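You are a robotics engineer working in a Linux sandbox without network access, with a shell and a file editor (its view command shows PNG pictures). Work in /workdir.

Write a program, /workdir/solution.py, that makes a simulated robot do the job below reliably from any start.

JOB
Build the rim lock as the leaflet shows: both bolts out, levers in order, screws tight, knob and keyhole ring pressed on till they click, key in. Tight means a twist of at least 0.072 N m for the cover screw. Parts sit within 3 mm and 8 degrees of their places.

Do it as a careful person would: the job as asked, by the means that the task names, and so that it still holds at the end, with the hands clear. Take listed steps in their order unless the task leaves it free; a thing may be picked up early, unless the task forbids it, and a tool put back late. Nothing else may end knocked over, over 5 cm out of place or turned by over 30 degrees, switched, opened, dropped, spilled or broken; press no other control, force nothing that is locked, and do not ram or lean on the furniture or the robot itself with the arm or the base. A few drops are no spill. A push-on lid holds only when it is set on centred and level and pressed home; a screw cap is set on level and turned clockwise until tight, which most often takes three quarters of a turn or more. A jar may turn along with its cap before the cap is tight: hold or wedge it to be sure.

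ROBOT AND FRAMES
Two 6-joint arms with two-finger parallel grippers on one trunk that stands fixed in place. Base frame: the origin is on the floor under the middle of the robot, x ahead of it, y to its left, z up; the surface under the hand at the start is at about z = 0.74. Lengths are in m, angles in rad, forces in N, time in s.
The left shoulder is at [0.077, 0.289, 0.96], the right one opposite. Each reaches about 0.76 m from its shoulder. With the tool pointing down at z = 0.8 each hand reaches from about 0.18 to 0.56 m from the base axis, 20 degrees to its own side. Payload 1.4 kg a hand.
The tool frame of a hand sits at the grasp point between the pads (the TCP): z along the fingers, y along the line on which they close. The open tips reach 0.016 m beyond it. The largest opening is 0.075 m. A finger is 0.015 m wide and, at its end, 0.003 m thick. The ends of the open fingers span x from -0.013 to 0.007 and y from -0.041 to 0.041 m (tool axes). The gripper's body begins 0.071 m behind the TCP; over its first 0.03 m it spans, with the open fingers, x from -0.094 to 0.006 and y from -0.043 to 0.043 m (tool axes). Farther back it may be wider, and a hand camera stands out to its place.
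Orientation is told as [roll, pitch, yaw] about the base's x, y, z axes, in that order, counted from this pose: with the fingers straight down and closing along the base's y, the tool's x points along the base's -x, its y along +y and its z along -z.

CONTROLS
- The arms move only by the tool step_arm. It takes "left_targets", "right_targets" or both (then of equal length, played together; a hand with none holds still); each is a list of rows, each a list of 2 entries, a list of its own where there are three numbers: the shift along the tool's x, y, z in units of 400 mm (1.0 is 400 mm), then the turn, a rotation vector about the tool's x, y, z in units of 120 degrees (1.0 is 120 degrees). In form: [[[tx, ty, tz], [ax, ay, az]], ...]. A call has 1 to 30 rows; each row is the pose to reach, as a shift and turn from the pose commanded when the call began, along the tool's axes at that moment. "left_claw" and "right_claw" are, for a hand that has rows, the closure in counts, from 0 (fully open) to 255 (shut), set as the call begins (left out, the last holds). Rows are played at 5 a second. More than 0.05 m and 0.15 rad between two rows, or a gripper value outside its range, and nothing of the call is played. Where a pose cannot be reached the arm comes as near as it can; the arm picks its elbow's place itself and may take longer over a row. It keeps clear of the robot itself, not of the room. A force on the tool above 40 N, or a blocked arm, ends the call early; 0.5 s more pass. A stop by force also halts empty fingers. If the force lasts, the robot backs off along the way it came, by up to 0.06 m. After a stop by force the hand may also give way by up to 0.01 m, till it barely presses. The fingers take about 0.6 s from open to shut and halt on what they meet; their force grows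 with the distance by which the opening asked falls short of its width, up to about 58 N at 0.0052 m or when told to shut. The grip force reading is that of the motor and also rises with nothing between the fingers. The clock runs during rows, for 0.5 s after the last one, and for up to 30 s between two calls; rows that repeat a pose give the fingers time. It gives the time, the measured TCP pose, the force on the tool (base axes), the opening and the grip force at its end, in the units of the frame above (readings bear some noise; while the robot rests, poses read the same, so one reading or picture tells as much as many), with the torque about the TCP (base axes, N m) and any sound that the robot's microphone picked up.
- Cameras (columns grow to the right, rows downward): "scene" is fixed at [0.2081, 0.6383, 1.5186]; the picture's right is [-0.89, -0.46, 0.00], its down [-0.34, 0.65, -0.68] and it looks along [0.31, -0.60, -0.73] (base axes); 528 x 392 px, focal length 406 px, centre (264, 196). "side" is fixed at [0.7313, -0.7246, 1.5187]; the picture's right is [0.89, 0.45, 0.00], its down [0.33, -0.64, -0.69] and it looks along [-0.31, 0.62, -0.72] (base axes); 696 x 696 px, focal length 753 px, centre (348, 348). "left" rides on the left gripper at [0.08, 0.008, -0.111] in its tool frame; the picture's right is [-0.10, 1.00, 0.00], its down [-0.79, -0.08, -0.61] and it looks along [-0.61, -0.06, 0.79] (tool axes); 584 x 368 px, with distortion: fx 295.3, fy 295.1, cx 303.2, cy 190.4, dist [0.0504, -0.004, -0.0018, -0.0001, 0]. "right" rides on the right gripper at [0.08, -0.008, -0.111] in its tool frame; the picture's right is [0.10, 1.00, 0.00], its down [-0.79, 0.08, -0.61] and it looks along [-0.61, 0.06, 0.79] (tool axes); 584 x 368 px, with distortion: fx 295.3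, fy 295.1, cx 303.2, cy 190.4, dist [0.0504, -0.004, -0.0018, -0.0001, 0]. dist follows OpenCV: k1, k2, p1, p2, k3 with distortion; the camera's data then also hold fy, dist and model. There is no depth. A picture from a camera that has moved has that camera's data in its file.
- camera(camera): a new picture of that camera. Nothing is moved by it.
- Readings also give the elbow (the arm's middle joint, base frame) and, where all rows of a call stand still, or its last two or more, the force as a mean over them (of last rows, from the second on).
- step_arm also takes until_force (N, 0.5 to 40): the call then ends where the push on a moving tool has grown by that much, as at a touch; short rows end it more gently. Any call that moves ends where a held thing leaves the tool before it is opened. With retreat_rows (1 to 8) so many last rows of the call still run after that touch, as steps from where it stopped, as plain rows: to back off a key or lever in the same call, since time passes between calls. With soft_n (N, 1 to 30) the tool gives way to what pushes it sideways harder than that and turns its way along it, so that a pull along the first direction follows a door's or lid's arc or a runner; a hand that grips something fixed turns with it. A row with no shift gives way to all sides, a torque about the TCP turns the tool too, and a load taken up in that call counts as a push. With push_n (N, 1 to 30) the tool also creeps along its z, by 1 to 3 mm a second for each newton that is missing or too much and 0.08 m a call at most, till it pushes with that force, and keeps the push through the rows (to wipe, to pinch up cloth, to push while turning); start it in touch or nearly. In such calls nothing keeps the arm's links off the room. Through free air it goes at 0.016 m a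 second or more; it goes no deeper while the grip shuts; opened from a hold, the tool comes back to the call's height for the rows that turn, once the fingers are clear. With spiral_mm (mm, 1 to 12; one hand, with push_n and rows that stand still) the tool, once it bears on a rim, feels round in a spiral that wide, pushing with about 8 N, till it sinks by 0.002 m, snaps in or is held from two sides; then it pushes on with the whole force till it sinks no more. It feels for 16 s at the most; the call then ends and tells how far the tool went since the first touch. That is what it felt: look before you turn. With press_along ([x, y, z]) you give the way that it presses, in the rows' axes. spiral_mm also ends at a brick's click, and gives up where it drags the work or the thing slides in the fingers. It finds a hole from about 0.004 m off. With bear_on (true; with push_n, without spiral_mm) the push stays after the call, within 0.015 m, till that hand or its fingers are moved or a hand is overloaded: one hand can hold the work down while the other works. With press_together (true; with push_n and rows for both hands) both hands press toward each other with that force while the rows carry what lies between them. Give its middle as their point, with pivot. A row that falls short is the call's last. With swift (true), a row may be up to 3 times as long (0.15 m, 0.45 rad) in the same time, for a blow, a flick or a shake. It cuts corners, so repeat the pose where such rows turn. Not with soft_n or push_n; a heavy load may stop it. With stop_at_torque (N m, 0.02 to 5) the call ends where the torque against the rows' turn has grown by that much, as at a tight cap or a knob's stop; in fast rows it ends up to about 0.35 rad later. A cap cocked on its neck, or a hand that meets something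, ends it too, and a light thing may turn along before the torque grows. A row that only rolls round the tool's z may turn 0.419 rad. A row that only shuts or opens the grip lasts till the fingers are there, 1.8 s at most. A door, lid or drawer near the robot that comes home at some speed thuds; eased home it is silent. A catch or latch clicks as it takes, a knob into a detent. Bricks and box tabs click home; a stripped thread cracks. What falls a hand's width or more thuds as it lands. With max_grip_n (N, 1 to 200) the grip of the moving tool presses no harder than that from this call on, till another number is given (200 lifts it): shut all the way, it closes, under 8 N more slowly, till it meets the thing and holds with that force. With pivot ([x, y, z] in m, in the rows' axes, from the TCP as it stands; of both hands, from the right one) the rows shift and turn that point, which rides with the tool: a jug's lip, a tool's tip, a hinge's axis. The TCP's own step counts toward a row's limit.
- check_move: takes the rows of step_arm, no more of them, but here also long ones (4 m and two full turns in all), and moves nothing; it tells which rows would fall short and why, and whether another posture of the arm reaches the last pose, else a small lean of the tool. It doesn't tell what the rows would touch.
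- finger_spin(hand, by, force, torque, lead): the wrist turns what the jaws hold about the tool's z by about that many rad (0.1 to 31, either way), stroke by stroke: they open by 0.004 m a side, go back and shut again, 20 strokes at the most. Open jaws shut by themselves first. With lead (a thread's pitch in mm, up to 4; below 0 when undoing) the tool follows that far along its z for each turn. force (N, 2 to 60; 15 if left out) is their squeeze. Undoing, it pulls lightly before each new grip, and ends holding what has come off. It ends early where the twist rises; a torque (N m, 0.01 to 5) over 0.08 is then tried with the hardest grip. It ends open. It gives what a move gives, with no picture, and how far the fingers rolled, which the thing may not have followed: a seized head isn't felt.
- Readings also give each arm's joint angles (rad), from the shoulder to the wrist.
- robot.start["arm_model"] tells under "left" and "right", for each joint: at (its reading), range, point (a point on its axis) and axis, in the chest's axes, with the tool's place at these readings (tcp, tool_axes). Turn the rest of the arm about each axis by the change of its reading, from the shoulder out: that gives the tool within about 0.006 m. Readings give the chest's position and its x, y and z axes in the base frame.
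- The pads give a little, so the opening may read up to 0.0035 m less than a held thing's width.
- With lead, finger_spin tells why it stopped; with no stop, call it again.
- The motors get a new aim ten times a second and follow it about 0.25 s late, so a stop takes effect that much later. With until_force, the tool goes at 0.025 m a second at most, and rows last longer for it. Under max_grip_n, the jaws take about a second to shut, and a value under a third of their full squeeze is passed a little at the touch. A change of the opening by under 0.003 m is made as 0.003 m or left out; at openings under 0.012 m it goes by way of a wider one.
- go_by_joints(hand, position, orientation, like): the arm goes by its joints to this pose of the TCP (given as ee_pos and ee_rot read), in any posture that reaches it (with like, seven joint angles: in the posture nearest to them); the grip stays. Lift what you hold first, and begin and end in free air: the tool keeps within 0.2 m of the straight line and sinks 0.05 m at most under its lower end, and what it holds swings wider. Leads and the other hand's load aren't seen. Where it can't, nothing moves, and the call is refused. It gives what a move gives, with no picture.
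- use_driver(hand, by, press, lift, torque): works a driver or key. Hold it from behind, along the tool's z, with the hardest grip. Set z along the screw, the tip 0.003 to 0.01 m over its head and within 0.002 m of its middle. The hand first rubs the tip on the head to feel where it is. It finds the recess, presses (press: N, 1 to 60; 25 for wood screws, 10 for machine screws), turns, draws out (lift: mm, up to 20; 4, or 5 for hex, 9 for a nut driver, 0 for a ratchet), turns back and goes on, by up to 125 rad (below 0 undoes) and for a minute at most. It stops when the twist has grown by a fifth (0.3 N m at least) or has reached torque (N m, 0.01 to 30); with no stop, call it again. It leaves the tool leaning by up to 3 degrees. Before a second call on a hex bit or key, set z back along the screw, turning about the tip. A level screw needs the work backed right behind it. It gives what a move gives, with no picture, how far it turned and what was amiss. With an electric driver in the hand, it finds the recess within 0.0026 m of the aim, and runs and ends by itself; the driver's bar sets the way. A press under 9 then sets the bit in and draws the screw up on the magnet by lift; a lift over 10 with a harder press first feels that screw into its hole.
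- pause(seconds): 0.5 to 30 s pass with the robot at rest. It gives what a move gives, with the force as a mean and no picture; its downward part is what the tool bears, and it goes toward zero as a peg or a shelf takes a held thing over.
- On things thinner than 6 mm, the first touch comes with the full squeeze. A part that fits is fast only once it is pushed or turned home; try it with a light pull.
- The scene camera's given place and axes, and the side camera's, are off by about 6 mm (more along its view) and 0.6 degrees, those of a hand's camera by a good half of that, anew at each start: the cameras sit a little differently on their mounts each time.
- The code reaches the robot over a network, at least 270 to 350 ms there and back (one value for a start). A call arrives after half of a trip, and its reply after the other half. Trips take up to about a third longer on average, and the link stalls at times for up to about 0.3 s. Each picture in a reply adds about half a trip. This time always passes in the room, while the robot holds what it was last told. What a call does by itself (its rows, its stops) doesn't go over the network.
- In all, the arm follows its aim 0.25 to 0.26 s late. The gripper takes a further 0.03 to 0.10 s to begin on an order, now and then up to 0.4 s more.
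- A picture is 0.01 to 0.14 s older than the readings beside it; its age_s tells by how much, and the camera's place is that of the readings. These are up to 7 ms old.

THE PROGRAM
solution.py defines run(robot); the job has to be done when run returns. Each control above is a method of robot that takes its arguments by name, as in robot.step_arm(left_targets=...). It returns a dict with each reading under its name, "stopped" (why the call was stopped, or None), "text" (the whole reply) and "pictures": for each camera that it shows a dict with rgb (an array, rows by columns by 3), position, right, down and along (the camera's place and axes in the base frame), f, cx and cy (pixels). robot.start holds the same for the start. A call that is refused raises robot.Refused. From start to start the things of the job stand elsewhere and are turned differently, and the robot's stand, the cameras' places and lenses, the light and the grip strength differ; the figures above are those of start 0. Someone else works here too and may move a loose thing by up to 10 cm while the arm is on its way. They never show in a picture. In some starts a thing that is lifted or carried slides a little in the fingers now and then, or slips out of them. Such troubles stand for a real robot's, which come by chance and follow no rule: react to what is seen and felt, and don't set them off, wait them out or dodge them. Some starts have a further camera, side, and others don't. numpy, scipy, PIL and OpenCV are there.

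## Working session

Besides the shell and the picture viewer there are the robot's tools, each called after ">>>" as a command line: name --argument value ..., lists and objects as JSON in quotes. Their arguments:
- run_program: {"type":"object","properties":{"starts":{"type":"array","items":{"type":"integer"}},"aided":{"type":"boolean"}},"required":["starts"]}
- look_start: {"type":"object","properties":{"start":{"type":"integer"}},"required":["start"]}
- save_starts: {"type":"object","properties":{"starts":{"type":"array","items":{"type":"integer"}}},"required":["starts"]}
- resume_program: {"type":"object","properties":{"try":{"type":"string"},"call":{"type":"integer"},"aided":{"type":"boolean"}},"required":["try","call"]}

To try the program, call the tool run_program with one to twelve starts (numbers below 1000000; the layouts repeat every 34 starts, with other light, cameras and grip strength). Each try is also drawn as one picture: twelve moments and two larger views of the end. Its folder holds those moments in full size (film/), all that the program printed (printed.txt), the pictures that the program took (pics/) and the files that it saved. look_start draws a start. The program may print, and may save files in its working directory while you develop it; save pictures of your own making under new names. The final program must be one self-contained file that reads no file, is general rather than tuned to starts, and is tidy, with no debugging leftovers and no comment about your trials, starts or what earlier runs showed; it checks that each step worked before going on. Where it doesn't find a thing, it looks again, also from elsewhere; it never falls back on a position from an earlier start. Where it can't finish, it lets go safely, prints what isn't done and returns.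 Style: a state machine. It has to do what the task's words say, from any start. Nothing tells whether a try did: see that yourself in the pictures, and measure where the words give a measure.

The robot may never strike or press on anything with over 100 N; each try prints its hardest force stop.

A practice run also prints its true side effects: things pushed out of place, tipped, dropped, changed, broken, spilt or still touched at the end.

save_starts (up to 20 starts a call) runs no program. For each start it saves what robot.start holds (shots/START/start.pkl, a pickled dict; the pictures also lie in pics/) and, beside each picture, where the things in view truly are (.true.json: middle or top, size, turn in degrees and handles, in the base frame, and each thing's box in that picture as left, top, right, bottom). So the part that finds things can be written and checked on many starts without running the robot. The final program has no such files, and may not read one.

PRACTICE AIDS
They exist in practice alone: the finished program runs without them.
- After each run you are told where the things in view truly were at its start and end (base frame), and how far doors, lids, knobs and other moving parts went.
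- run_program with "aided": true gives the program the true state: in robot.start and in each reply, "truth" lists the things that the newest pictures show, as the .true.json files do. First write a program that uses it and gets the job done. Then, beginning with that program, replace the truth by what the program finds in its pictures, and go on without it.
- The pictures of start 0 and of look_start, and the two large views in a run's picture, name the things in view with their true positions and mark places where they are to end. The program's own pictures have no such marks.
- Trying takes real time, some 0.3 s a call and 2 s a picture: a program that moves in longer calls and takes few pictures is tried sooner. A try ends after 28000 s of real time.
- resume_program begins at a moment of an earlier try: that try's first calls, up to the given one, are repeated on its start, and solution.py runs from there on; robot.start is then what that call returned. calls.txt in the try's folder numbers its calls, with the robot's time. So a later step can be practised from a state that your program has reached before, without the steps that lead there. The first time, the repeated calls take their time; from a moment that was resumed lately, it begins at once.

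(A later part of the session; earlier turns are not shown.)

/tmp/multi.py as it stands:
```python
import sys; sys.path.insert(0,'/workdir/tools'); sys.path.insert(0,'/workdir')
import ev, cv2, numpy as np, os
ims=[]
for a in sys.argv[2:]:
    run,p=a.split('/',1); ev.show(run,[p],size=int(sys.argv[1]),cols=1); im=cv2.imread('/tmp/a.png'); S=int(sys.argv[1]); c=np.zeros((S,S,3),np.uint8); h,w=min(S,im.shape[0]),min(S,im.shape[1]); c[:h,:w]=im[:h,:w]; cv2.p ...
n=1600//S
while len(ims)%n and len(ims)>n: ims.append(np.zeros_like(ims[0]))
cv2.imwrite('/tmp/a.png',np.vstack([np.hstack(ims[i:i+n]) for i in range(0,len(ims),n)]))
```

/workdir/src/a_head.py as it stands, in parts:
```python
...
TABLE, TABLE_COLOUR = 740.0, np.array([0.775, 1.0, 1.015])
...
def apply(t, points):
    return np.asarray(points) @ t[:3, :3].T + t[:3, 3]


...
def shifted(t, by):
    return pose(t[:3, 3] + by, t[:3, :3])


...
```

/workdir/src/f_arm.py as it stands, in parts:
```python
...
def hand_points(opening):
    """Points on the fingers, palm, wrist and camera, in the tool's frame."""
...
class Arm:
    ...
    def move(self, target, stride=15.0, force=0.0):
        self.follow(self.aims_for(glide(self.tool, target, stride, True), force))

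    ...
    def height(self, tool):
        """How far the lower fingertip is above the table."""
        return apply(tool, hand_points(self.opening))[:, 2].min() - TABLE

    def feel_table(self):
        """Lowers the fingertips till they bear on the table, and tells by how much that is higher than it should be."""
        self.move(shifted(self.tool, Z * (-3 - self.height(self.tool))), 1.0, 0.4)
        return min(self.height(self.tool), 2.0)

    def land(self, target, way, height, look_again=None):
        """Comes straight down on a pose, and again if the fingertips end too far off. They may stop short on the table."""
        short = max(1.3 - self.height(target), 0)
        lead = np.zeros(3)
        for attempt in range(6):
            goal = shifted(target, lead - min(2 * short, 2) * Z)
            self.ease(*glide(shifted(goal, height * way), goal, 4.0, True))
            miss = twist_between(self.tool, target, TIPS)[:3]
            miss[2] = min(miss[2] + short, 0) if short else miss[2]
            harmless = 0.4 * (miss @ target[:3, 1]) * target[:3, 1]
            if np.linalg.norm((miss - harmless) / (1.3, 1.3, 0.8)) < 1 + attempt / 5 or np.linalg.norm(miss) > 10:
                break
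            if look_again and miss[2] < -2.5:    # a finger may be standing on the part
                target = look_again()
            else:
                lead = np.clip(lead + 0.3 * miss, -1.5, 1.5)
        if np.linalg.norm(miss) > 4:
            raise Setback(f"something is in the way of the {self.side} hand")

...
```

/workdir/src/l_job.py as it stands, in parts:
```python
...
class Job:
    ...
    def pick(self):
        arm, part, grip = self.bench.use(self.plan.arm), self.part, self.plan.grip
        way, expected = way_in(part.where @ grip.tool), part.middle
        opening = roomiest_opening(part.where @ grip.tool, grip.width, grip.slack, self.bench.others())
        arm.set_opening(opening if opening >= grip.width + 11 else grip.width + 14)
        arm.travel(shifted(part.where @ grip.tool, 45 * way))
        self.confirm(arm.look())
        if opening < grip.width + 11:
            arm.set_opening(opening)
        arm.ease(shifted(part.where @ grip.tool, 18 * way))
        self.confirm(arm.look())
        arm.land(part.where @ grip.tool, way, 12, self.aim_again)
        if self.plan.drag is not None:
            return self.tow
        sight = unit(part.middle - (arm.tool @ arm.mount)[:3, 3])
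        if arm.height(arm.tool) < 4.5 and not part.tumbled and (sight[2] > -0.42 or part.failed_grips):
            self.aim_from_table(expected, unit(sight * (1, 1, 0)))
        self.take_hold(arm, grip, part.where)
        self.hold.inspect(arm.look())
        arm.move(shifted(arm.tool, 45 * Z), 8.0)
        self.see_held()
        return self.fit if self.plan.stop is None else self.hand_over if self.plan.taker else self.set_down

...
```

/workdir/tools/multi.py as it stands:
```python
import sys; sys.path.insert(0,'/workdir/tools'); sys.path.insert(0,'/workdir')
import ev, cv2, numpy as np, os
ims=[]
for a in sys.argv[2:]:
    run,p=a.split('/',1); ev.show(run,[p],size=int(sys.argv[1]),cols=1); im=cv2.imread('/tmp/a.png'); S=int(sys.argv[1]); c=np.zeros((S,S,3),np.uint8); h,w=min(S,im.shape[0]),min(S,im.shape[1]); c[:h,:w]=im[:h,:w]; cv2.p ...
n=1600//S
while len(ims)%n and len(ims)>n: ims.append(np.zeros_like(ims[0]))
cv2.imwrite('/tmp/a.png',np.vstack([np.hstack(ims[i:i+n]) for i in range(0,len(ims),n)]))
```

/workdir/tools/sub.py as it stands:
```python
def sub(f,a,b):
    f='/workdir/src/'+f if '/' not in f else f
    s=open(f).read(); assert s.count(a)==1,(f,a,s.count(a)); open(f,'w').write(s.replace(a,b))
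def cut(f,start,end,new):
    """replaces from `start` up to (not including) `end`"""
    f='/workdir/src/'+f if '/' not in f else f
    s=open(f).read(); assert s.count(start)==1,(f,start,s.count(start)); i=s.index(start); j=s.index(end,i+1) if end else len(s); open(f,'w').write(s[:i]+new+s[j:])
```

>>> run_program --starts '[147,150]'

```text
start 147: the program ran to its end; ended at 1054 s after 433 calls; force stops 0; side effects: none; picture: runs/056_start147/film.png
truly, at the start (base frame, m): brass deadbolt middle [0.282, 0.068, 0.749], turned 103.0 degrees; red lock lever middle [0.57, 0.043, 0.755], turned -87.0 degrees; yellow lock lever middle [0.397, 0.033, 0.755], turned -87.0 degrees; green lock lever middle [0.628, 0.046, 0.755], turned -87.0 degrees; blue lock lever middle [0.512, 0.04, 0.755], turned -87.0 degrees; white lock lever middle [0.454, 0.036, 0.755], turned -87.0 degrees; bevelled brass bolt middle [0.302, -0.399, 0.748], turned 106.0 degrees; latch spring middle [0.323, -0.16, 0.746], turned 66.0 degrees; brass follower middle [0.321, -0.273, 0.749], turned 15.0 degrees; black lock cover middle [0.567, -0.381, 0.761], turned -93.0 degrees; square spindle middle [0.445, 0.199, 0.771], turned -84.0 degrees; brass knob rose middle [0.717, 0.212, 0.744], turned 21.0 degrees; long bit key middle [0.606, -0.264, 0.743], turned -90.0 degrees; cover screw middle [0.632, 0.177, 0.744], turned 57.0 degrees; cover screw middle [0.385, 0.204, 0.743], turned 152.0 degrees; white china knob middle [0.331, 0.191, 0.764], turned -61.0 degrees
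truly, at the end (base frame, m): brass deadbolt middle [0.282, 0.068, 0.749], turned 103.0 degrees; red lock lever middle [0.57, 0.043, 0.755], turned -87.0 degrees; yellow lock lever middle [0.397, 0.033, 0.755], turned -87.0 degrees; green lock lever middle [0.628, 0.046, 0.755], turned -87.0 degrees; blue lock lever middle [0.512, 0.04, 0.755], turned -87.0 degrees; white lock lever middle [0.454, 0.036, 0.755], turned -87.0 degrees; bevelled brass bolt middle [0.308, -0.365, 0.748], turned 56.0 degrees; latch spring middle [0.314, -0.186, 0.746], turned 73.0 degrees; brass follower middle [0.321, -0.273, 0.749], turned 15.0 degrees; black lock cover middle [0.567, -0.381, 0.761], turned -93.0 degrees; square spindle middle [0.445, 0.199, 0.771], turned -84.0 degrees; brass knob rose middle [0.493, 0.394, 0.744], turned 19.0 degrees; long bit key middle [0.312, 0.259, 0.743], turned 135.0 degrees; cover screw middle [0.339, 0.305, 0.743], turned -156.0 degrees; cover screw middle [0.385, 0.204, 0.743], turned 152.0 degrees; white china knob middle [0.331, 0.191, 0.764], turned -61.0 degrees
pick: the spring is not in the fingers as it should be
pick: the spring is not in the fingers as it should be
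calls 433 sim 1054 real 897 fitted 17

start 150: the program ran to its end; ended at 2105 s after 789 calls; force stops 0; side effects: none; picture: runs/056_start150/film.png
truly, at the start (base frame, m): brass deadbolt middle [0.293, 0.008, 0.749], turned 88.0 degrees; red lock lever middle [0.488, 0.149, 0.755], turned -89.0 degrees; yellow lock lever middle [0.314, 0.145, 0.755], turned -89.0 degrees; green lock lever middle [0.546, 0.151, 0.755], turned -89.0 degrees; blue lock lever middle [0.43, 0.148, 0.755], turned -89.0 degrees; white lock lever middle [0.372, 0.146, 0.755], turned -89.0 degrees; bevelled brass bolt middle [0.311, -0.217, 0.748], turned -92.0 degrees; latch spring middle [0.38, -0.221, 0.746], turned 178.0 degrees; brass follower middle [0.595, -0.041, 0.749], turned -171.0 degrees; black lock cover middle [0.283, -0.393, 0.747], turned -107.0 degrees; square spindle middle [0.51, 0.275, 0.771], turned -90.0 degrees; brass knob rose middle [0.618, 0.156, 0.744], turned 3.0 degrees; long bit key middle [0.24, 0.042, 0.743], turned -121.0 degrees; cover screw middle [0.652, 0.268, 0.743], turned -170.0 degrees; cover screw middle [0.6, 0.298, 0.744], turned 15.0 degrees; white china knob middle [0.458, 0.426, 0.764], turned 163.0 degrees
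truly, at the end (base frame, m): brass deadbolt middle [0.293, 0.008, 0.749], turned 88.0 degrees; red lock lever middle [0.488, 0.149, 0.755], turned -89.0 degrees; yellow lock lever middle [0.314, 0.145, 0.755], turned -89.0 degrees; green lock lever middle [0.546, 0.151, 0.755], turned -89.0 degrees; blue lock lever middle [0.43, 0.148, 0.755], turned -89.0 degrees; white lock lever middle [0.372, 0.146, 0.755], turned -89.0 degrees; bevelled brass bolt middle [0.334, -0.225, 0.748], turned -69.0 degrees; latch spring middle [0.358, -0.205, 0.746], turned -142.0 degrees; brass follower middle [0.595, -0.041, 0.749], turned -171.0 degrees; black lock cover middle [0.283, -0.393, 0.747], turned -107.0 degrees; square spindle middle [0.51, 0.275, 0.771], turned -90.0 degrees; brass knob rose middle [0.618, 0.156, 0.744], turned 3.0 degrees; long bit key middle [0.24, 0.042, 0.743], turned -121.0 degrees; cover screw middle [0.354, 0.069, 0.743], turned 162.0 degrees; cover screw middle [0.6, 0.298, 0.744], turned 15.0 degrees; white china knob middle [0.458, 0.426, 0.764], turned 163.0 degrees
pick: the first screw is not where it was
pick: something is in the way of the right hand
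calls 789 sim 2105 real 1596 fitted 13
```

```bash
cd /workdir && for s in 147 150; do echo == $s; awk '/== next_part/{f=1} f' runs/056_start$s/log.txt | grep "plan\|FELT\|FACE\|SETBACK\|landed\|track\|opening.* 0.0 ->\|== find\|== pick\|== set_down" | uniq | cut -c1-150 | head -130; done
```

```text
== 147
 169  507.8    plan right cost 3.7 width 10 at [297.8 -402.3 748.0] tilt 15° direct
 169  507.8 == pick latch (real 471 s, cpu 160 s, 311 MB)
 174  521.1    track v[174] LATCH score 0.79 moved [2.4 -0.8 0.3][0.2 0.0 -0.2]
 177  525.9    track v[177] LATCH score 0.75 moved [0.5 -0.2 -0.8][0.2 0.0 -0.1]
 179  533.0     landed in 2 [0.3 0.3 2.7][-0.2 -0.1 0.1]
 180  534.9     FELT from 1.8 at 1.6 [-0.5 -0.3 -0.1]
 182  536.2    track v[182] LATCH score 0.71 moved [0.7 -2.4 -1.5][0.4 0.1 -0.1]
 183  540.3     landed in 1 [-0.9 0.3 0.4][-0.2 -0.0 0.0]
 184  544.0     opening right 0.0 -> 9.7 tool went [1.8 -0.2 0.2]
 185  545.7     opening right 0.0 -> 9.4 tool went [-0.0 -0.1 -0.0]
 187  547.0    track v[187] LATCH score 0.69 moved [-0.2 1.2 -1.3][2.6 0.9 -0.2]
 190  551.0    track v[190] LATCH score 0.78 moved [-0.0 0.0 -0.5][0.3 0.1 -0.0]
 190  551.0    track v[190] LATCH score 0.77 moved [-0.2 1.3 -1.3][2.8 0.8 -0.2]
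 190  551.0     FACE latch True in hand off [0.5 0.0 0.5][0.0 -0.2 0.0] [-1.7 -0.1 1.5][-0.2 -3.1 0.2]
 190  551.0 == set_down latch (real 502 s, cpu 161 s, 311 MB)
 193  557.5    track v[193] LATCH score 0.79 moved [-0.2 0.1 -0.6][0.4 -0.5 0.3]
 193  557.5    track v[193] LATCH score 0.78 moved [0.6 0.9 -1.5][2.5 -1.8 0.1]
 199  568.6    track v[199] LATCH score 0.76 moved [-0.6 0.3 -0.3][0.2 -0.2 0.2]
 199  568.6    plan right cost 1.5 width 12 at [319.3 -161.7 746.0] tilt 0° direct
 199  568.6 == pick spring (real 517 s, cpu 162 s, 311 MB)
 203  575.4    track v[203] SPRING score 0.52 moved [1.0 0.6 -0.0][0.0 -0.0 0.2]
 206  580.2    track v[206] SPRING score 0.54 moved [0.6 -0.5 -0.1][-0.0 0.0 -2.7]
 209  590.7     landed in 3 [-0.7 -0.2 -0.0][0.1 -0.1 -0.0]
 210  593.0     FELT from 3.4 at 0.8 [0.2 -0.0 -2.5]
 212  594.3    track v[212] SPRING score 0.39 moved [0.3 0.1 -0.1][-0.0 0.0 -0.7]
 213  598.5     landed in 1 [-0.7 -0.1 0.0][-0.1 -0.2 0.0]
 214  602.1     opening right 0.0 -> 11.4 tool went [-1.3 -0.3 -1.3]
 215  603.8     opening right 0.0 -> 10.6 tool went [0.1 0.1 -0.0]
 217  605.1    track v[217] SPRING score 0.38 moved [0.6 1.1 0.7][0.1 -0.1 -0.1]
 220  609.1    track v[220] SPRING score 0.08 moved [0.1 0.2 0.1][-0.1 0.1 -0.0]
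 220  609.1 SETBACK pick spring Setback('the spring is not in the fingers as it should be')
 221  611.5 == set_down spring (real 547 s, cpu 162 s, 311 MB)
 224  615.6    track v[224] SPRING score 0.12 moved [0.3 0.2 0.2][-0.4 0.3 0.3]
 230  626.6    track v[230] SPRING score 0.53 moved [-0.6 0.8 -0.7][0.0 -0.0 7.1]
 230  626.6    plan right cost 1.5 width 12 at [289.9 -165.1 746.0] tilt 0° direct
 230  626.6 == pick spring (real 560 s, cpu 163 s, 311 MB)
 234  632.7    track v[234] SPRING score 0.43 moved [-0.1 0.4 -0.1][-0.0 0.0 -0.9]
 237  637.5    track v[237] SPRING score 0.44 moved [0.8 0.0 0.0][0.0 -0.0 -2.8]
 238  641.4     landed in 1 [-0.0 -0.2 -0.4][-0.0 -0.3 -0.1]
 239  643.5     FELT from 3.0 at 0.8 [0.1 0.4 -2.1]
 241  644.8    track v[241] SPRING score 0.34 moved [0.2 -0.7 -0.1][0.0 -0.0 -4.1]
 243  652.1     landed in 2 [0.5 0.3 -0.0][-0.0 -0.1 0.0]
 244  655.8     opening right 0.0 -> 10.9 tool went [-1.4 -0.5 -0.7]
 245  657.5     opening right 0.0 -> 10.6 tool went [0.6 0.2 -0.2]
 247  658.8    track v[247] SPRING score 0.30 moved [0.4 0.3 0.3][0.5 -0.5 0.2]
 250  662.8    track v[250] SPRING score 0.07 moved [0.3 0.3 0.3][0.3 -0.3 -0.1]
 250  662.8 SETBACK pick spring Setback('the spring is not in the fingers as it should be')
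 251  665.2 == set_down spring (real 585 s, cpu 164 s, 311 MB)
 254  669.4    track v[254] SPRING score 0.34 moved [1.1 0.6 0.6][0.3 -0.5 0.2]
 260  680.4    track v[260] SPRING score 0.51 moved [-0.2 0.5 -0.1][-0.0 0.0 1.1]
 260  680.4    plan right cost 1.5 width 12 at [295.4 -184.3 746.0] tilt 0° direct
 260  680.4 == pick spring (real 597 s, cpu 164 s, 311 MB)
 264  686.0    track v[264] SPRING score 0.59 moved [-0.5 0.6 -0.1][-0.0 0.0 -0.3]
 267  690.8    track v[267] SPRING score 0.48 moved [0.4 -0.4 -0.1][-0.0 0.0 -2.5]
 269  698.0     landed in 2 [0.4 0.0 -0.0][-0.1 -0.1 -0.1]
 270  700.2     FELT from 3.4 at 0.9 [-0.4 -0.4 -2.5]
 272  701.6    track v[272] SPRING score 0.44 moved [-0.2 -0.6 -0.1][-0.0 0.0 -2.1]
 274  708.8     landed in 2 [-0.2 -0.8 -0.6][-0.0 -0.1 -0.2]
 275  712.5     opening right 0.0 -> 10.9 tool went [-0.8 0.3 -1.0]
 276  714.2     opening right 0.0 -> 10.6 tool went [-0.0 -0.0 0.0]
 278  715.5    track v[278] SPRING score 0.47 moved [0.8 0.2 0.4][0.2 -0.3 0.6]
 281  719.5    track v[281] SPRING score 0.35 moved [0.9 0.3 0.4][0.3 -0.5 0.7]
 281  719.5     FACE spring True in hand off [-0.6 0.0 -0.6][0.1 0.0 180.0] [-0.9 -0.2 -0.4][0.0 -0.6 -0.7]
 281  719.5 == set_down spring (real 624 s, cpu 165 s, 311 MB)
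 284  725.2    track v[284] SPRING score 0.36 moved [0.4 0.9 0.5][0.2 -0.1 -0.2]
 290  736.3    track v[290] SPRING score 0.52 moved [-0.7 -0.0 -0.0][-0.0 0.0 3.1]
 290  736.3    plan left cost 5.8 width 8.8 at [630.6 173.3 744.0] tilt 26° direct
 290  736.3 == pick first screw (real 637 s, cpu 166 s, 311 MB)
 296  756.8    track v[296] SCREW score 0.26 moved [1.1 -0.0 -0.0][-0.0 0.0 -0.6]
 300  763.4    track v[300] SCREW score 0.27 moved [0.2 -0.7 0.0][0.0 -0.0 -0.3]
 301  767.2     landed in 1 [0.6 -1.0 2.7][0.1 -0.3 -0.0]
 302  769.2     FELT from 1.2 at 1.0 [0.1 -0.0 -0.2]
 304  770.5    track v[304] SCREW score 0.25 moved [0.7 0.3 0.0][0.0 -0.0 -0.6]
 305  774.5     landed in 1 [0.4 -1.4 1.5][0.2 -0.2 -0.0]
 306  777.4     opening left 0.0 -> 8.5 tool went [2.1 0.7 -0.7]
 307  779.0     opening left 0.0 -> 7.7 tool went [-0.2 0.0 -0.0]
 309  780.4    track v[309] SCREW score 0.21 moved [0.3 0.3 -0.1][0.0 -0.2 -0.1]
 312  784.3    track v[312] SCREW score 0.27 moved [0.0 0.9 -0.1][0.5 0.2 0.1]
 312  784.3     FACE first screw True in hand off [0.5 0.0 1.5][87.9 -0.2 57.4] [0.7 -0.4 0.3][0.4 0.4 0.2]
 312  784.3 == set_down first screw (real 671 s, cpu 167 s, 311 MB)
 317  803.1    track v[317] SCREW score 0.25 moved [-0.6 -0.5 -0.2][-0.1 0.6 -0.2]
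 323  814.1    track v[323] SCREW score 0.23 moved [0.0 0.1 0.0][-0.0 -0.0 0.9]
 323  814.1    plan left cost 4.4 width 46 at [716.3 207.5 743.8] tilt 45° direct
 323  814.1 == pick rose (real 697 s, cpu 167 s, 311 MB)
 327  825.3    track v[327] ROSE score 0.66 moved [-0.6 -0.0 -1.1][-0.0 0.1 -0.0]
 330  830.1    track v[330] ROSE score 0.63 moved [0.0 0.3 -1.0][0.1 0.3 -0.0]
 331  834.0     landed in 1 [1.0 1.1 0.1][0.1 -0.5 -0.1]
 332  835.2     FELT from -1.2 at -1.0 [0.2 0.0 0.2]
 334  836.6    track v[334] ROSE score 0.62 moved [-1.0 -0.3 -0.6][0.1 0.4 0.0]
 335  840.6     landed in 1 [-1.0 0.6 0.2][0.0 -0.2 -0.0]
 336  843.0     opening left 0.0 -> 44.5 tool went [2.3 -0.2 -0.1]
 338  844.4    track v[338] ROSE score 0.58 moved [-0.7 0.1 -0.6][0.1 0.9 -0.0]
 341  848.6    track v[341] ROSE score 0.61 moved [-0.5 0.0 -0.6][-0.0 0.8 -0.0]
 341  848.6     FACE rose True in hand off [-0.7 0.0 0.9][-85.0 0.1 -84.8] [0.8 -0.1 0.1][0.2 0.8 -0.1]
 341  848.6 == set_down rose (real 720 s, cpu 169 s, 311 MB)
 344  856.4    track v[344] ROSE score 0.65 moved [-0.5 0.2 -0.5][0.0 0.6 0.0]
 350  867.4    track v[350] ROSE score 0.63 moved [1.3 0.1 0.6][0.1 -0.1 -0.0]
 350  867.4    plan right cost 0.6 width 32 at [465.1 -432.3 744.5] tilt 8° direct
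 350  867.4 == pick keyhole ring (real 739 s, cpu 169 s, 311 MB)
 356  885.4    track v[356] RING score 0.79 moved [1.6 -0.9 -0.3][0.0 0.0 -0.0]
 359  890.1    track v[359] RING score 0.75 moved [0.2 -0.3 -0.5][-0.0 0.0 0.0]
 360  893.9     landed in 1 [-0.6 -0.4 0.5][-0.2 -0.1 0.0]
 361  896.2     FELT from 3.1 at 1.4 [0.2 0.1 -1.6]
 363  897.5    track v[363] RING score 0.69 moved [-0.2 -1.1 -2.7][0.1 0.4 -0.1]
 364  901.6     landed in 1 [-1.5 0.3 -0.5][0.0 0.2 -0.0]
 365  903.5     opening right 0.0 -> 31.0 tool went [0.5 -0.2 0.3]
 367  904.8    track v[367] RING score 0.62 moved [0.1 -0.7 -0.9][-2.0 0.5 -0.0]
 370  908.9    track v[370] RING score 0.57 moved [0.2 -0.5 -0.8][-1.5 0.5 -0.1]
 370  908.9     FACE keyhole ring True in hand off [-0.0 -0.0 -0.6][-17.7 -0.0 133.8] [0.3 -0.4 0.8][-0.1 1.6 0.1]
 370  908.9 == set_down keyhole ring (real 773 s, cpu 171 s, 311 MB)
 374  920.7    track v[374] RING score 0.59 moved [-0.3 0.7 -1.2][0.0 0.7 0.0]
 380  932.0    track v[380] RING score 0.77 moved [-0.0 -0.9 -0.1][0.0 0.0 0.0]
 380  932.0    plan right cost 7.9 width 6 at [603.9 -267.2 743.8] tilt 38° handover
 380  932.0 == pick key (real 796 s, cpu 172 s, 311 MB)
 384  940.8    track v[384] KEY score 0.64 moved [0.4 0.3 -0.8][0.1 0.1 -0.1]
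 387  945.6    track v[387] KEY score 0.61 moved [-0.1 1.0 -0.4][-0.0 0.2 0.1]
 390  956.0     landed in 3 [-1.0 -0.3 -0.4][-0.1 0.1 -0.1]
 391  958.3     FELT from 3.4 at 0.4 [-0.5 0.1 -3.1]
 393  959.7    track v[393] KEY score 0.62 moved [-0.3 -1.6 -0.7][-0.0 0.2 -0.2]
 394  963.7     landed in 1 [-0.8 -0.6 -0.4][-0.2 0.2 0.0]
 395  967.1     opening right 0.0 -> 5.6 tool went [1.4 0.6 0.4]
 396  968.8     opening right 0.0 -> 4.8 tool went [0.3 -0.0 -0.0]
 398  970.1    track v[398] KEY score 0.53 moved [-0.2 0.6 -0.9][2.6 1.7 1.5]
 401  974.2    track v[401] KEY score 0.53 moved [-0.1 0.1 -0.1][1.7 0.0 0.1]
 401  974.2    track v[401] KEY score 0.48 moved [-0.2 0.6 -0.6][3.1 1.0 1.4]
 404  982.0    track v[404] KEY score 0.40 moved [-1.1 -0.0 -0.4][0.5 1.4 -1.4]
 404  982.0    track v[404] KEY score 0.37 moved [-1.6 0.1 -0.4][1.5 1.9 -0.9]
 409  995.0    track v[409] KEY score 0.50 moved [-0.1 -0.2 0.5][-0.2 0.1 -0.7]
 411 1002.4     landed in 2 [-1.1 -0.6 -0.7][-0.1 0.1 0.1]
 413 1003.7    track v[413] KEY score 0.54 moved [0.4 0.1 -0.1][-0.2 0.3 -0.7]
== 150
 152  457.9    plan right cost 4.7 width 10 at [301.3 -210.8 748.0] tilt 15° direct
 152  457.9 == pick latch (real 433 s, cpu 151 s, 315 MB)
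 158  481.4    track v[158] LATCH score 0.78 moved [3.2 -0.2 1.2][-0.1 -0.1 0.0]
 161  486.1    track v[161] LATCH score 0.80 moved [0.5 -0.0 0.0][-0.1 -0.0 -0.1]
 164  496.4     landed in 3 [-0.2 -0.8 2.3][0.1 0.1 -0.1]
 165  498.5     FELT from 2.2 at 2.0 [-0.1 0.5 -0.1]
 167  499.8    track v[167] LATCH score 0.80 moved [-0.0 0.5 -0.9][-0.1 -0.0 0.2]
 168  503.8     landed in 1 [-0.4 0.1 0.6][0.1 -0.0 -0.0]
 169  507.3     opening right 0.0 -> 9.7 tool went [1.6 0.3 0.1]
 170  508.9     opening right 0.0 -> 9.2 tool went [0.0 0.0 0.0]
 172  510.2    track v[172] LATCH score 0.77 moved [-0.2 -1.1 -1.0][-1.2 0.1 0.4]
 175  514.2    track v[175] LATCH score 0.76 moved [-0.3 -1.0 -1.0][-1.2 -0.1 0.1]
 175  514.2     FACE latch False in hand off [-0.2 0.0 0.6][0.0 -0.1 0.0] [-1.3 -0.3 0.7][-0.1 -1.2 -0.2]
 175  514.2 == set_down latch (real 472 s, cpu 152 s, 315 MB)
 178  519.4    track v[178] LATCH score 0.77 moved [0.2 -1.1 -0.8][-0.9 -0.4 0.1]
 184  530.4    track v[184] LATCH score 0.78 moved [-1.1 0.6 0.4][-0.1 -0.0 -0.0]
 184  530.4    plan right cost 1.7 width 12 at [371.3 -214.6 746.0] tilt 8° direct
 184  530.4 == pick spring (real 486 s, cpu 153 s, 315 MB)
 188  539.9    track v[188] SPRING score 0.82 moved [1.2 0.7 0.1][0.0 -0.0 1.4]
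 191  544.6    track v[191] SPRING score 0.68 moved [0.6 0.1 0.1][-0.0 -0.0 -2.9]
 194  555.0     landed in 3 [0.8 -0.3 0.2][-0.1 -0.1 0.2]
 195  557.2     FELT from 3.8 at 1.5 [-0.5 -0.2 -2.3]
 197  558.5    track v[197] SPRING score 0.62 moved [0.3 -0.5 -0.0][0.0 0.0 -1.3]
 198  562.5     landed in 1 [-0.1 0.9 0.2][0.2 0.0 0.1]
 199  566.2     opening right 0.0 -> 11.0 tool went [-1.2 -0.5 -1.3]
 200  567.9     opening right 0.0 -> 10.3 tool went [-0.0 -0.0 0.0]
 202  569.2    track v[202] SPRING score 0.25 moved [-0.2 0.1 -0.1][0.1 1.0 -0.0]
 205  573.1    track v[205] SPRING score 0.25 moved [-0.4 -0.0 -0.3][0.0 0.5 -1.1]
 205  573.1     FACE spring True in hand off [-0.1 0.0 0.2][23.5 -0.0 178.5] [0.4 -0.1 0.2][0.2 0.5 1.1]
 205  573.1 == set_down spring (real 517 s, cpu 154 s, 315 MB)
 208  578.9    track v[208] SPRING score 0.19 moved [-0.2 -0.3 -0.2][-0.1 0.1 0.1]
 214  589.8    track v[214] SPRING score 0.85 moved [0.9 1.2 0.1][0.0 -0.0 0.7]
 214  589.8    plan left cost 7.9 width 8.8 at [635.2 281.0 744.0] tilt 30° relay to [336.8 87.3 742.4]
 214  589.8 == pick first screw (real 532 s, cpu 155 s, 315 MB)
 219  605.2    track v[219] SCREW score 0.32 moved [1.5 1.1 0.1][0.0 -0.0 -1.5]
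 222  610.0    track v[222] SCREW score 0.42 moved [3.8 -3.5 0.7][-0.1 -0.1 -1.4]
 223  613.8     landed in 1 [0.2 0.9 0.6][0.0 -0.1 -0.0]
 224  615.9     FELT from 2.5 at 1.2 [-0.1 -0.0 -1.3]
 226  617.2    track v[226] SCREW score 0.34 moved [0.6 1.9 -0.2][-0.0 -0.0 0.1]
 228  624.4     landed in 2 [0.4 0.1 0.8][-0.0 -0.4 0.1]
 229  627.9     opening left 0.0 -> 8.6 tool went [0.1 -0.7 -1.4]
 230  629.5     opening left 0.0 -> 7.7 tool went [-0.4 -0.4 -0.1]
 232  630.9    track v[232] SCREW score 0.30 moved [0.1 0.1 0.0][0.2 -0.1 -0.0]
 235  634.8    track v[235] SCREW score 0.34 moved [0.3 -0.1 0.6][-0.5 -0.7 0.0]
 235  634.8 == set_down first screw (real 565 s, cpu 156 s, 315 MB)
 238  642.2    track v[238] SCREW score 0.12 moved [0.3 -0.0 0.4][0.7 -0.1 -0.1]
 244  653.1    track v[244] SCREW score 0.28 moved [0.7 0.4 0.0][-0.0 -0.0 1.4]
 244  653.1    plan right cost 2.5 width 8.8 at [340.0 79.9 744.0] tilt 37° direct
 244  653.1 == pick first screw (real 582 s, cpu 157 s, 315 MB)
 250  672.6    track v[250] SCREW score 0.24 moved [-1.0 -1.0 -0.1][-0.0 -0.0 -1.9]
 253  677.4    track v[253] SCREW score 0.00 moved [0.0 0.0 0.0][0.0 0.0 0.0]
 253  677.4 SETBACK pick first screw Setback('the first screw is not where it was')
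 256  682.4 == find first screw (real 599 s, cpu 157 s, 315 MB)
 265  707.8    track v[262] COVER score 0.00 moved [0.0 0.0 0.0][0.0 0.0 0.0]
 265  707.8    track v[265] COVER score 0.62 moved [-0.5 -1.5 0.5][0.2 0.0 -0.0]
 270  725.9    track v[270] COVER score 0.00 moved [0.0 0.0 0.0][0.0 0.0 0.0]
 273  734.0    track v[273] COVER score 0.64 moved [-0.1 -0.2 -0.2][0.2 -0.2 -0.1]
 305  826.2    track v[302] COVER score 0.00 moved [0.0 0.0 0.0][0.0 0.0 0.0]
 305  826.2    track v[305] COVER score 0.00 moved [0.0 0.0 0.0][0.0 0.0 0.0]
 468 1237.1    track v[465] COVER score 0.00 moved [0.0 0.0 0.0][0.0 0.0 0.0]
 468 1237.1    track v[468] COVER score 0.00 moved [0.0 0.0 0.0][0.0 0.0 0.0]
 505 1359.1    plan right cost 6.8 width 8.8 at [314.5 45.4 744.0] tilt 7° relay to [398.7 -403.7 742.4]
 505 1359.1 == pick first screw (real 1078 s, cpu 231 s, 357 MB)
 510 1378.7    track v[510] SCREW score 0.13 moved [1.8 -5.3 -0.0][0.0 0.0 5.8]
 513 1383.5    track v[513] SCREW score 0.15 moved [7.5 1.2 0.1][0.0 0.0 -11.0]
 516 1388.8    track v[516] SCREW score 0.15 moved [1.1 1.1 0.0][0.0 0.0 1.1]
 519 1394.1    track v[519] SCREW score 0.13 moved [-0.7 -0.3 -0.0][-0.0 -0.0 -0.9]
 522 1399.3    track v[522] SCREW score 0.10 moved [0.3 0.0 0.0][0.0 0.0 -0.3]
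 525 1404.4    track v[525] SCREW score 0.15 moved [-0.2 0.0 -0.0][-0.0 -0.0 0.6]
 528 1409.5    track v[528] SCREW score 0.13 moved [0.8 -0.0 0.1][0.0 0.0 -0.3]
 531 1414.6    track v[531] SCREW score 0.12 moved [-0.3 -0.0 -0.0][-0.0 -0.0 0.2]
 531 1414.6 SETBACK pick first screw Setback('something is in the way of the right hand')
 534 1419.5 == find first screw (real 1117 s, cpu 232 s, 357 MB)
 541 1436.5    track v[538] COVER score 0.00 moved [0.0 0.0 0.0][0.0 0.0 0.0]
 541 1436.5    track v[541] COVER score 0.00 moved [0.0 0.0 0.0][0.0 0.0 0.0]
 546 1452.2    track v[546] COVER score 0.00 moved [0.0 0.0 0.0][0.0 0.0 0.0]
 549 1460.3    track v[549] COVER score 0.62 moved [0.6 0.3 -0.5][0.2 -0.2 -0.1]
 560 1493.6    track v[557] COVER score 0.00 moved [0.0 0.0 0.0][0.0 0.0 0.0]
 560 1493.6    track v[560] COVER score 0.00 moved [0.0 0.0 0.0][0.0 0.0 0.0]
 743 1962.3    track v[740] COVER score 0.00 moved [0.0 0.0 0.0][0.0 0.0 0.0]
 743 1962.3    track v[743] COVER score 0.00 moved [0.0 0.0 0.0][0.0 0.0 0.0]
 750 1980.9    track v[747] COVER score 0.00 moved [0.0 0.0 0.0][0.0 0.0 0.0]
 750 1980.9    track v[750] COVER score 0.00 moved [0.0 0.0 0.0][0.0 0.0 0.0]
 754 1994.6    track v[754] COVER score 0.00 moved [0.0 0.0 0.0][0.0 0.0 0.0]
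 757 2002.8    track v[757] COVER score 0.62 moved [-0.3 -0.1 -0.2][0.2 -0.1 -0.1]
```

```bash
cd /workdir && export OMP_NUM_THREADS=1 && python3 - <<'E'
import sys; sys.path.insert(0,'tools')
from sub import sub
sub('src/f_arm.py','''        """How far the lower fingertip is above the table."""
        return apply(tool, hand_points(self.opening))[:, 2].min() - TABLE
''','''        """How far the lower fingertip is from touching the table."""
        return apply(tool, hand_points(self.opening))[:, 2].min() - TABLE - 1.3
''')
sub('src/f_arm.py','''        self.move(shifted(self.tool, Z * (-3 - self.height(self.tool))), 1.0, 0.4)
        return min(self.height(self.tool), 2.0)''','''        self.move(shifted(self.tool, Z * (-4.3 - self.height(self.tool))), 1.0, 0.4)
        return min(self.height(self.tool), 1.0)''')
sub('src/f_arm.py','short = max(1.3 - self.height(target), 0)','short = max(-self.height(target), 0)')
sub('src/l_job.py','arm.height(arm.tool) < 4.5','arm.height(arm.tool) < 3.2')
E
grep -n "height(" src/*.py; awk '$1>=244 && $1<=330' runs/056_start150/log.txt | grep -v "ease\|travel" | cut -c1-260 | head -50; grep -h "sits badly" runs/05[0-4]*/printed.txt | sort | uniq -c; rm -f /tmp/a.png; timeout 100 python3 tools/multi.py 580 056_start150/250:all 056_start150/253:all 056_start150/262:all 056_start150/265:all
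```

```text
src/f_arm.py:196:    def height(self, tool):
src/f_arm.py:202:        self.move(shifted(self.tool, Z * (-4.3 - self.height(self.tool))), 1.0, 0.4)
src/f_arm.py:203:        return min(self.height(self.tool), 1.0)
src/f_arm.py:207:        short = max(-self.height(target), 0)
src/l_job.py:113:        if arm.height(arm.tool) < 3.2 and not part.tumbled and (sight[2] > -0.42 or part.failed_grips):
 244  653.1    track v[244] SCREW score 0.28 moved [0.7 0.4 0.0][-0.0 -0.0 1.4]
 244  653.1 == choose first screw (real 581 s, cpu 156 s, 315 MB)
 244  653.1    plan right cost 2.5 width 8.8 at [340.0 79.9 744.0] tilt 37° direct
 244  653.1 == pick first screw (real 582 s, cpu 157 s, 315 MB)
 246  663.1     opening right 19.8 -> 19.4 tool went [0.2 -0.5 1.2]
 250  672.6    track v[250] SCREW score 0.24 moved [-1.0 -1.0 -0.1][-0.0 -0.0 -1.9]
 253  677.4    track v[253] SCREW score 0.00 moved [0.0 0.0 0.0][0.0 0.0 0.0]
 253  677.4 SETBACK pick first screw Setback('the first screw is not where it was')
 253  677.4 == recover first screw (real 596 s, cpu 157 s, 315 MB)
 255  680.8     opening right 23.4 -> 23.3 tool went [0.1 -0.1 0.1]
 256  682.4 == find first screw (real 599 s, cpu 157 s, 315 MB)
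 256  682.4    EXAMINE [339.0 79.0 743.9]
 259  692.9     opening left 75.0 -> 75.0 tool went [0.1 -0.1 0.6]
 265  707.8    track v[262] COVER score 0.00 moved [0.0 0.0 0.0][0.0 0.0 0.0]
 265  707.8    track v[265] COVER score 0.62 moved [-0.5 -1.5 0.5][0.2 0.0 -0.0]
 265  707.8    CONVINCING first screw score 0.13 agreement 0.95
 265  707.8    fits 0.11 0.14 0.13 0.13 0.12 0.11 0.10 0.10 0.11 0.10 0.09 0.09 0.10 0.02 views [262, 265] -> False [('0.17', '[314.5 45.4 746.0]', [-0.95, 0.12, 0.29])]
 267  717.7     opening right 75.0 -> 74.6 tool went [-0.8 -0.5 -0.3]
 270  725.9    track v[270] COVER score 0.00 moved [0.0 0.0 0.0][0.0 0.0 0.0]
 273  734.0    track v[273] COVER score 0.64 moved [-0.1 -0.2 -0.2][0.2 -0.2 -0.1]
 278  753.0    suspects [342.0 75.4] [278.0 193.4] [290.0 -104.6] [166.0 299.4] [452.0 -116.6] [386.0 -0.6] last [339.0 79.0 743.9]
 278  753.0    EXAMINE [225.0 370.7 744.0]
 284  764.1    fits 0.02 0.11 0.03 0.03 0.02 0.03 0.03 0.03 0.03 views [262, 265, 270, 273, 278, 281, 284] -> False []
 284  764.1    EXAMINE [278.0 193.4 752.0]
 290  780.1    fits 0.09 0.15 0.09 0.13 0.12 0.04 0.04 0.04 0.09 0.07 0.04 0.04 0.07 views [265, 270, 273, 278, 281, 284, 287, 290] -> False []
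 290  780.1    EXAMINE [305.4 447.6 744.1]
 297  799.4    fits 0.06 0.06 0.04 0.12 0.07 0.10 0.06 0.06 0.06 0.07 0.06 0.06 0.07 views [273, 278, 281, 284, 287, 290, 294, 297] -> False []
 297  799.4    EXAMINE [290.0 -104.6 752.0]
 305  826.2    track v[302] COVER score 0.00 moved [0.0 0.0 0.0][0.0 0.0 0.0]
 305  826.2    track v[305] COVER score 0.00 moved [0.0 0.0 0.0][0.0 0.0 0.0]
 305  826.2    fits 0.00 0.00 0.00 0.00 0.00 0.00 0.00 0.00 0.00 0.00 0.00 0.00 0.00 views [281, 284, 287, 290, 294, 297, 302, 305] -> False []
      1 fit: the latch sits badly in the fingers
      2 fit: the spindle sits badly in the fingers
```

View /tmp/a.png

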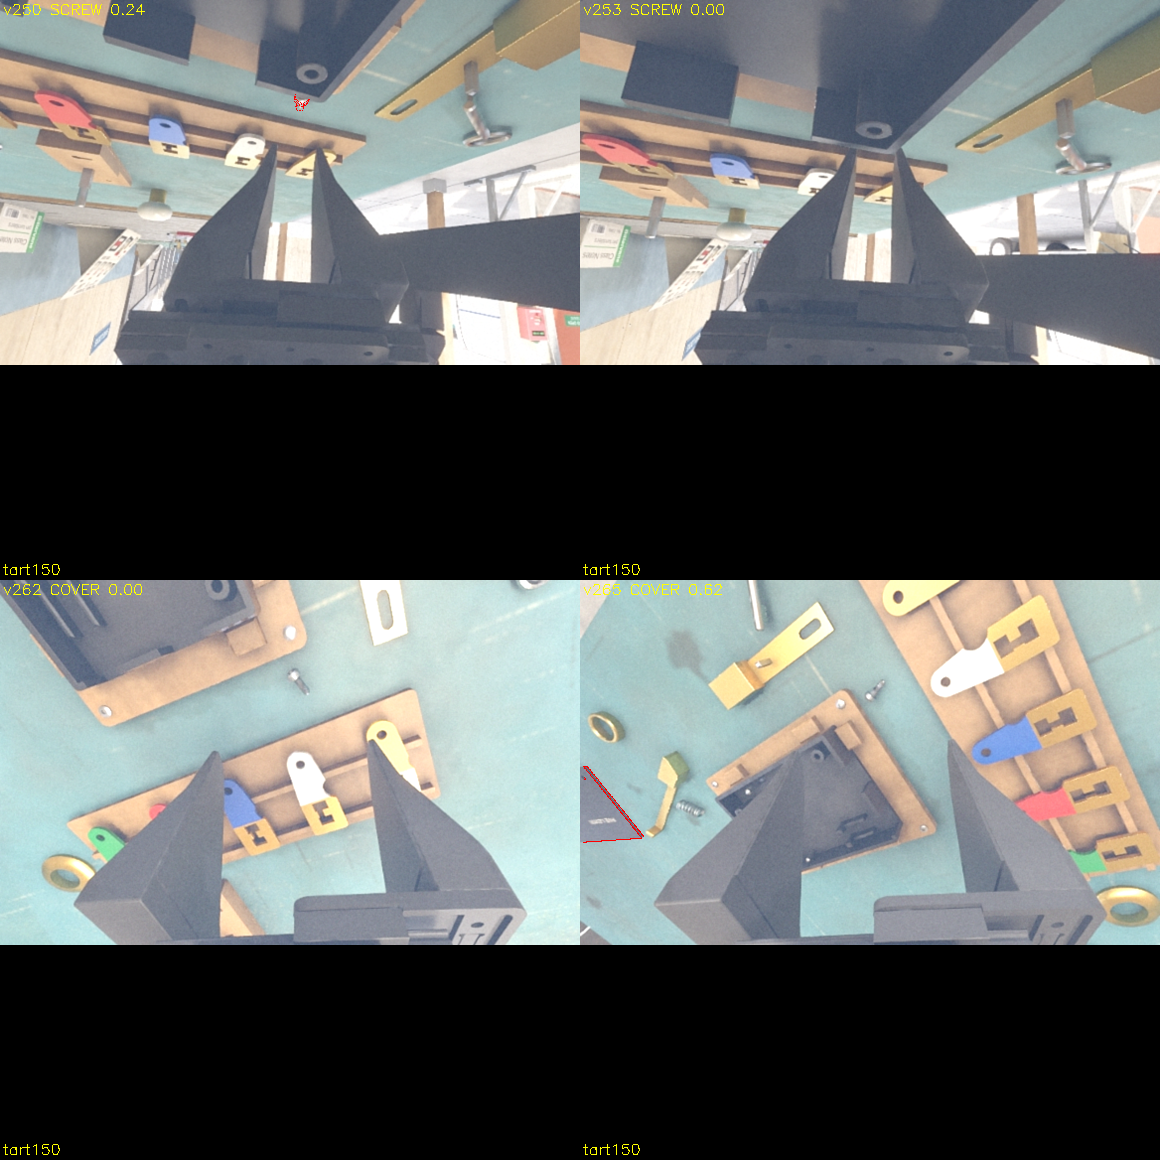

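```bash
cd /workdir && export OMP_NUM_THREADS=1 && sed -n 60,231p src/i_bench.py; cat tools/exams.py | head -40
```

```text
        for arm in self.arms:
            tools, flaws = arm.vantages(spot, distances)
            if len(details) and len(tools):
                own = next(view for view in self.bench_views if view.arm is arm)
                flaws += 3 * (1 - clarity(own, tools @ arm.mount, details)).sum(1)
            pairs.append((*arm.stereo(spot, tools, flaws), arm))
        _, tools, arm = min(pairs, key=lambda pair: pair[0])
        return [self.look_from(arm, tool) for tool in tools]

    def look_from(self, arm, tool):
        self.use(arm).open_wide()
        arm.travel(tool)
        return arm.look()

    # ---- surveying

    def look_round(self):
        """Takes pictures till every spot of the bench has been in plain sight, each time from other places."""
        rng, views, wanted = np.random.default_rng(self.rounds), [], np.ones(len(self.SPOTS), np.float32)
        self.rounds += 1
        for arm in self.arms:
            self.use(arm).open_wide()
            own = arm.sign * self.SPOTS[:, 1] > 0
            spots = rng.choice(self.SPOTS[own], 200)
            tools = np.concatenate([rng.permutation(arm.vantages(spot, [340])[0])[:12] for spot in spots])
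            clarities, chosen = clarity(arm.look(), tools @ arm.mount, self.SPOTS), []
            while (gains := np.minimum(clarities, wanted) @ (own * wanted ** 2)).max() > 1.5:
                chosen.append(gains.argmax())
                wanted = np.maximum(wanted - clarities[chosen[-1]], 0)
            while chosen:
                views.append(self.look_from(arm, tools[chosen.pop(arm.effort(tools[chosen]).argmin())]))
        return views

    def calibrate(self, sightings):
        adjust(self.arms, sightings)
        for view in self.views:
            view.arm.place(view)

    def settle_case(self, sightings):
        """Calibrates on the largest group of sightings of the case that agree."""
        poses = [sighting.view.camera @ sighting.seen for sighting in sightings]
        agree = np.array([[np.linalg.norm((a - b)[:3, 3]) < 50 and angle_between(a, b) < 15 for b in poses] for a in poses])
        best = np.argmax(agree @ [sighting.score for sighting in sightings])
        self.case.where = poses[best]
        self.calibrate(list(itertools.compress(sightings, agree[best])))

    def survey(self):
        """Finds the case, measures the arms against it, and then finds everything else."""
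        self.bench_views = self.look_round()
        self.views += self.bench_views
        for arm in self.arms:
            own = [view for view in self.views if view.arm is arm]
            arm.find_eye([view.picture for view in own])
            for view in own:
                arm.place(view)
        self.views += [self.look_at(place[:3, 3], [380]) for _, place in likely_places(self.case, pose(), self.views, [], 1)]
        sightings = list(filter(None, (first_sighting(self.case, view) for view in self.views)))
        if not sightings:
            raise Setback("the lock case was not found")
        self.settle_case(sightings)
        for arm in self.arms[::-1]:
            for tool in varied_vantages(arm, self.case.middle, 6):
                self.views.append(self.look_from(arm, tool))
                sightings += filter(None, [first_sighting(self.case, self.views[-1])])
        self.settle_case(sightings)
        plain = [part for part in self.parts if part.colour != "steel"]
        things = [self.rack, self.stand, *sorted(plain, key=lambda part: -part.shape.radius)]
        for _ in range(2):
            for thing in things:
                self.locate(thing, self.views)
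            self.calibrate([sighting for view in self.views for thing in (self.case, *things)
                            if thing.where is not None and (sighting := next_sighting(thing, view, self.others(thing)))])
            self.clutter = Clutter(self.views, [(shape, where) for shape, where in self.others() if shape.radius > 50])
        self.locate(self.driver, self.views)
        self.named["spindle"].where = None if self.stand.where is None else shifted(self.stand.where, Z * 4)
        for name in ("key", "spring", "first screw", "second screw"):
            self.identify(self.named[name], self.views)
        self.clutter = Clutter(self.views, self.others())
        for arm in self.arms:
            arm.ground = self
        seats = np.vstack([apply(self.case.where @ part.home, part.shape.some(8)) for part in self.parts])
        self.lock_views = [self.register(view) for view in self.look_twice(self.case.middle, (230, 260, 290), seats)]
        for view in self.bench_views + self.lock_views:
            view.keep(self.things)
        self.views = []

    def off_leaflet(self, points):
        return self.clutter is None or self.leaflet_gap(points * (1, 1, 0) + TABLE * Z) > 6

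    def on_rack(self, points):
        return self.rack.where is not None and gaps(points, [(RACK, self.rack.where)]) < Shape.REACH

    def sightings(self, thing, views):
        """The places at which some pictures may show a thing, as (likelihood, pose), the likeliest first."""
        for rest in thing.rests:
            if apply(rest, np.vstack(thing.shape.corners))[:, 2].min() < 10:
                found = search(thing, rest, views, self.others(thing), self.off_leaflet)
            else:
                found = search(thing, rest, views, self.others(thing, self.rack), self.on_rack)
            if found and found[0][0] > 0.4 * thing.least_score:
                return found
        return []

    def locate(self, thing, views):
        """Looks for a thing in some pictures, and tells how likely it is to lie where it was found."""
        likelihood, thing.where = (self.sightings(thing, views) or [(0, None)])[0]
        thing.tumbled = likelihood > 0 and thing.cue == "tint" and sunk_share(thing.shape, thing.where, self.others(thing)) > 0.02
        return likelihood

    def identify(self, part, views):
        """Locates a part with close looks at its likeliest places, since from afar a stain or a glint may pass for it."""
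        part.where = None
        for _, where in self.sightings(part, views)[:4]:
            views += self.look_twice(apply(where, part.shape.centre))
            if self.locate(part, views) > 0.5 * part.least_score + 0.12:
                break

    def sight_lock(self, view, *in_front):
        """The case's pose as a close picture has it."""
        cover = self.named["cover"]
        anchor, place = (cover, cover.home) if cover.fitted else (self.case, pose())
        match = Match([view], anchor.shape, [*self.others(anchor), *in_front])
        _, found = track(match, anchor.where, pose(anchor.middle), sigmas((1.5, 1.5, 0.6), (0.3, 0.3, 0.7)),
                         (steps(6, 1), steps(6, 1), [0], [0], [0], steps(2, 1)))
        return found @ inv(place)

    def register(self, view):
        """Corrects a picture's camera so that it shows the case where that is known to be."""
        view.camera = self.case.where @ inv(self.sight_lock(view)) @ view.camera
        return view


class Clutter:
    """Where the table ends, or bears something that is none of the known things."""
    HEIGHT, LAYER = 28, 12

    def __init__(self, views, known):
        chart = Chart(views, TABLE + 3, known, "table")
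        x, y = np.moveaxis(chart.cells[..., :2], -1, 0)
        taken = ndimage.binary_opening(chart.looks[0] < -0.5, np.ones((4, 4)))
        leaflet = ndimage.binary_opening(taken & (x > LEAFLET_FOOT) & (np.abs(y) < 500), np.ones((12, 50)))
        foot = ndimage.minimum_filter1d(np.where(leaflet, x, np.inf).min(0), 25)
        heights = np.where(leaflet, np.minimum((x - foot) / LEAFLET_SLOPE, LEAFLET_TOP), -1)
        heights[-1] = LEAFLET_TOP
        self.edge = front_edge(chart.cells, chart.looks[0])
        taken |= self.inward(chart.cells) < 0
        for shape, where in known:
            if shape is COVER:    # what it lies on stays behind
                taken |= (np.abs(apply(inv(where), chart.cells)[..., :2]) < shape.high[:2]).all(-1)
        self.low = chart.low
        self.distances = np.array([ndimage.distance_transform_edt(~solid).astype(np.float16) * Chart.CELL for solid in (
            taken, *[heights >= level for level in range(0, LEAFLET_TOP + 1, self.LAYER)])])

    def _at(self, layers, points):
        cells = np.clip(np.rint((points[..., :2] - self.low) / Chart.CELL), 0, np.array(self.distances.shape[1:]) - 1)
        return self.distances[(layers, *np.moveaxis(cells.astype(int), -1, 0))]

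    def gap(self, points):
        return np.maximum(self._at(0, points), points[..., 2] - TABLE - self.HEIGHT)

    def inward(self, points):
        """How far points lie within the table's front edge."""
        return points[..., 0] - self.edge[0] - self.edge[1] * points[..., 1]

    def roof(self, points):
        tall = np.where(points[..., 0] > LEAFLET_FOOT + 80, 100, self.HEIGHT + 10)
        return TABLE + np.where(self._at(0, points) < 20, tall, 10)

    def leaflet_gap(self, points):
        """How far points stay from the leaflet that leans at the back of the bench."""
        up = points[..., 2] - TABLE
        return np.maximum(self._at(1 + up.clip(0, LEAFLET_TOP).astype(int) // self.LAYER, points), up - LEAFLET_TOP)
import sys,re
run,lo,hi=sys.argv[1],int(sys.argv[2]),int(sys.argv[3]); row=''
for l in open(f'/workdir/runs/{run}/log.txt'):
    m=re.match(r'\s*(\d+)\s+[\d.]+ (.*)',l)
    if not m or not lo<=int(m[1])<=hi: continue
    t=m[2].strip()
    if t.startswith('EXAMINE'): row=m[1]+' '+t[8:]
    elif t.startswith('CONV'): 
        if row: row+=' '+t[t.index('score'):].replace('score ','s').replace('agreement ','a')
        else: print(m[1],t)
    elif t.startswith('fits'): print('  ',row,t[t.index('->'):][:90]); row=''
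    elif t.startswith(('== find','SETBACK','suspects','== uncover','plan')): print(m[1],t[:150].split('(real')[0])
```

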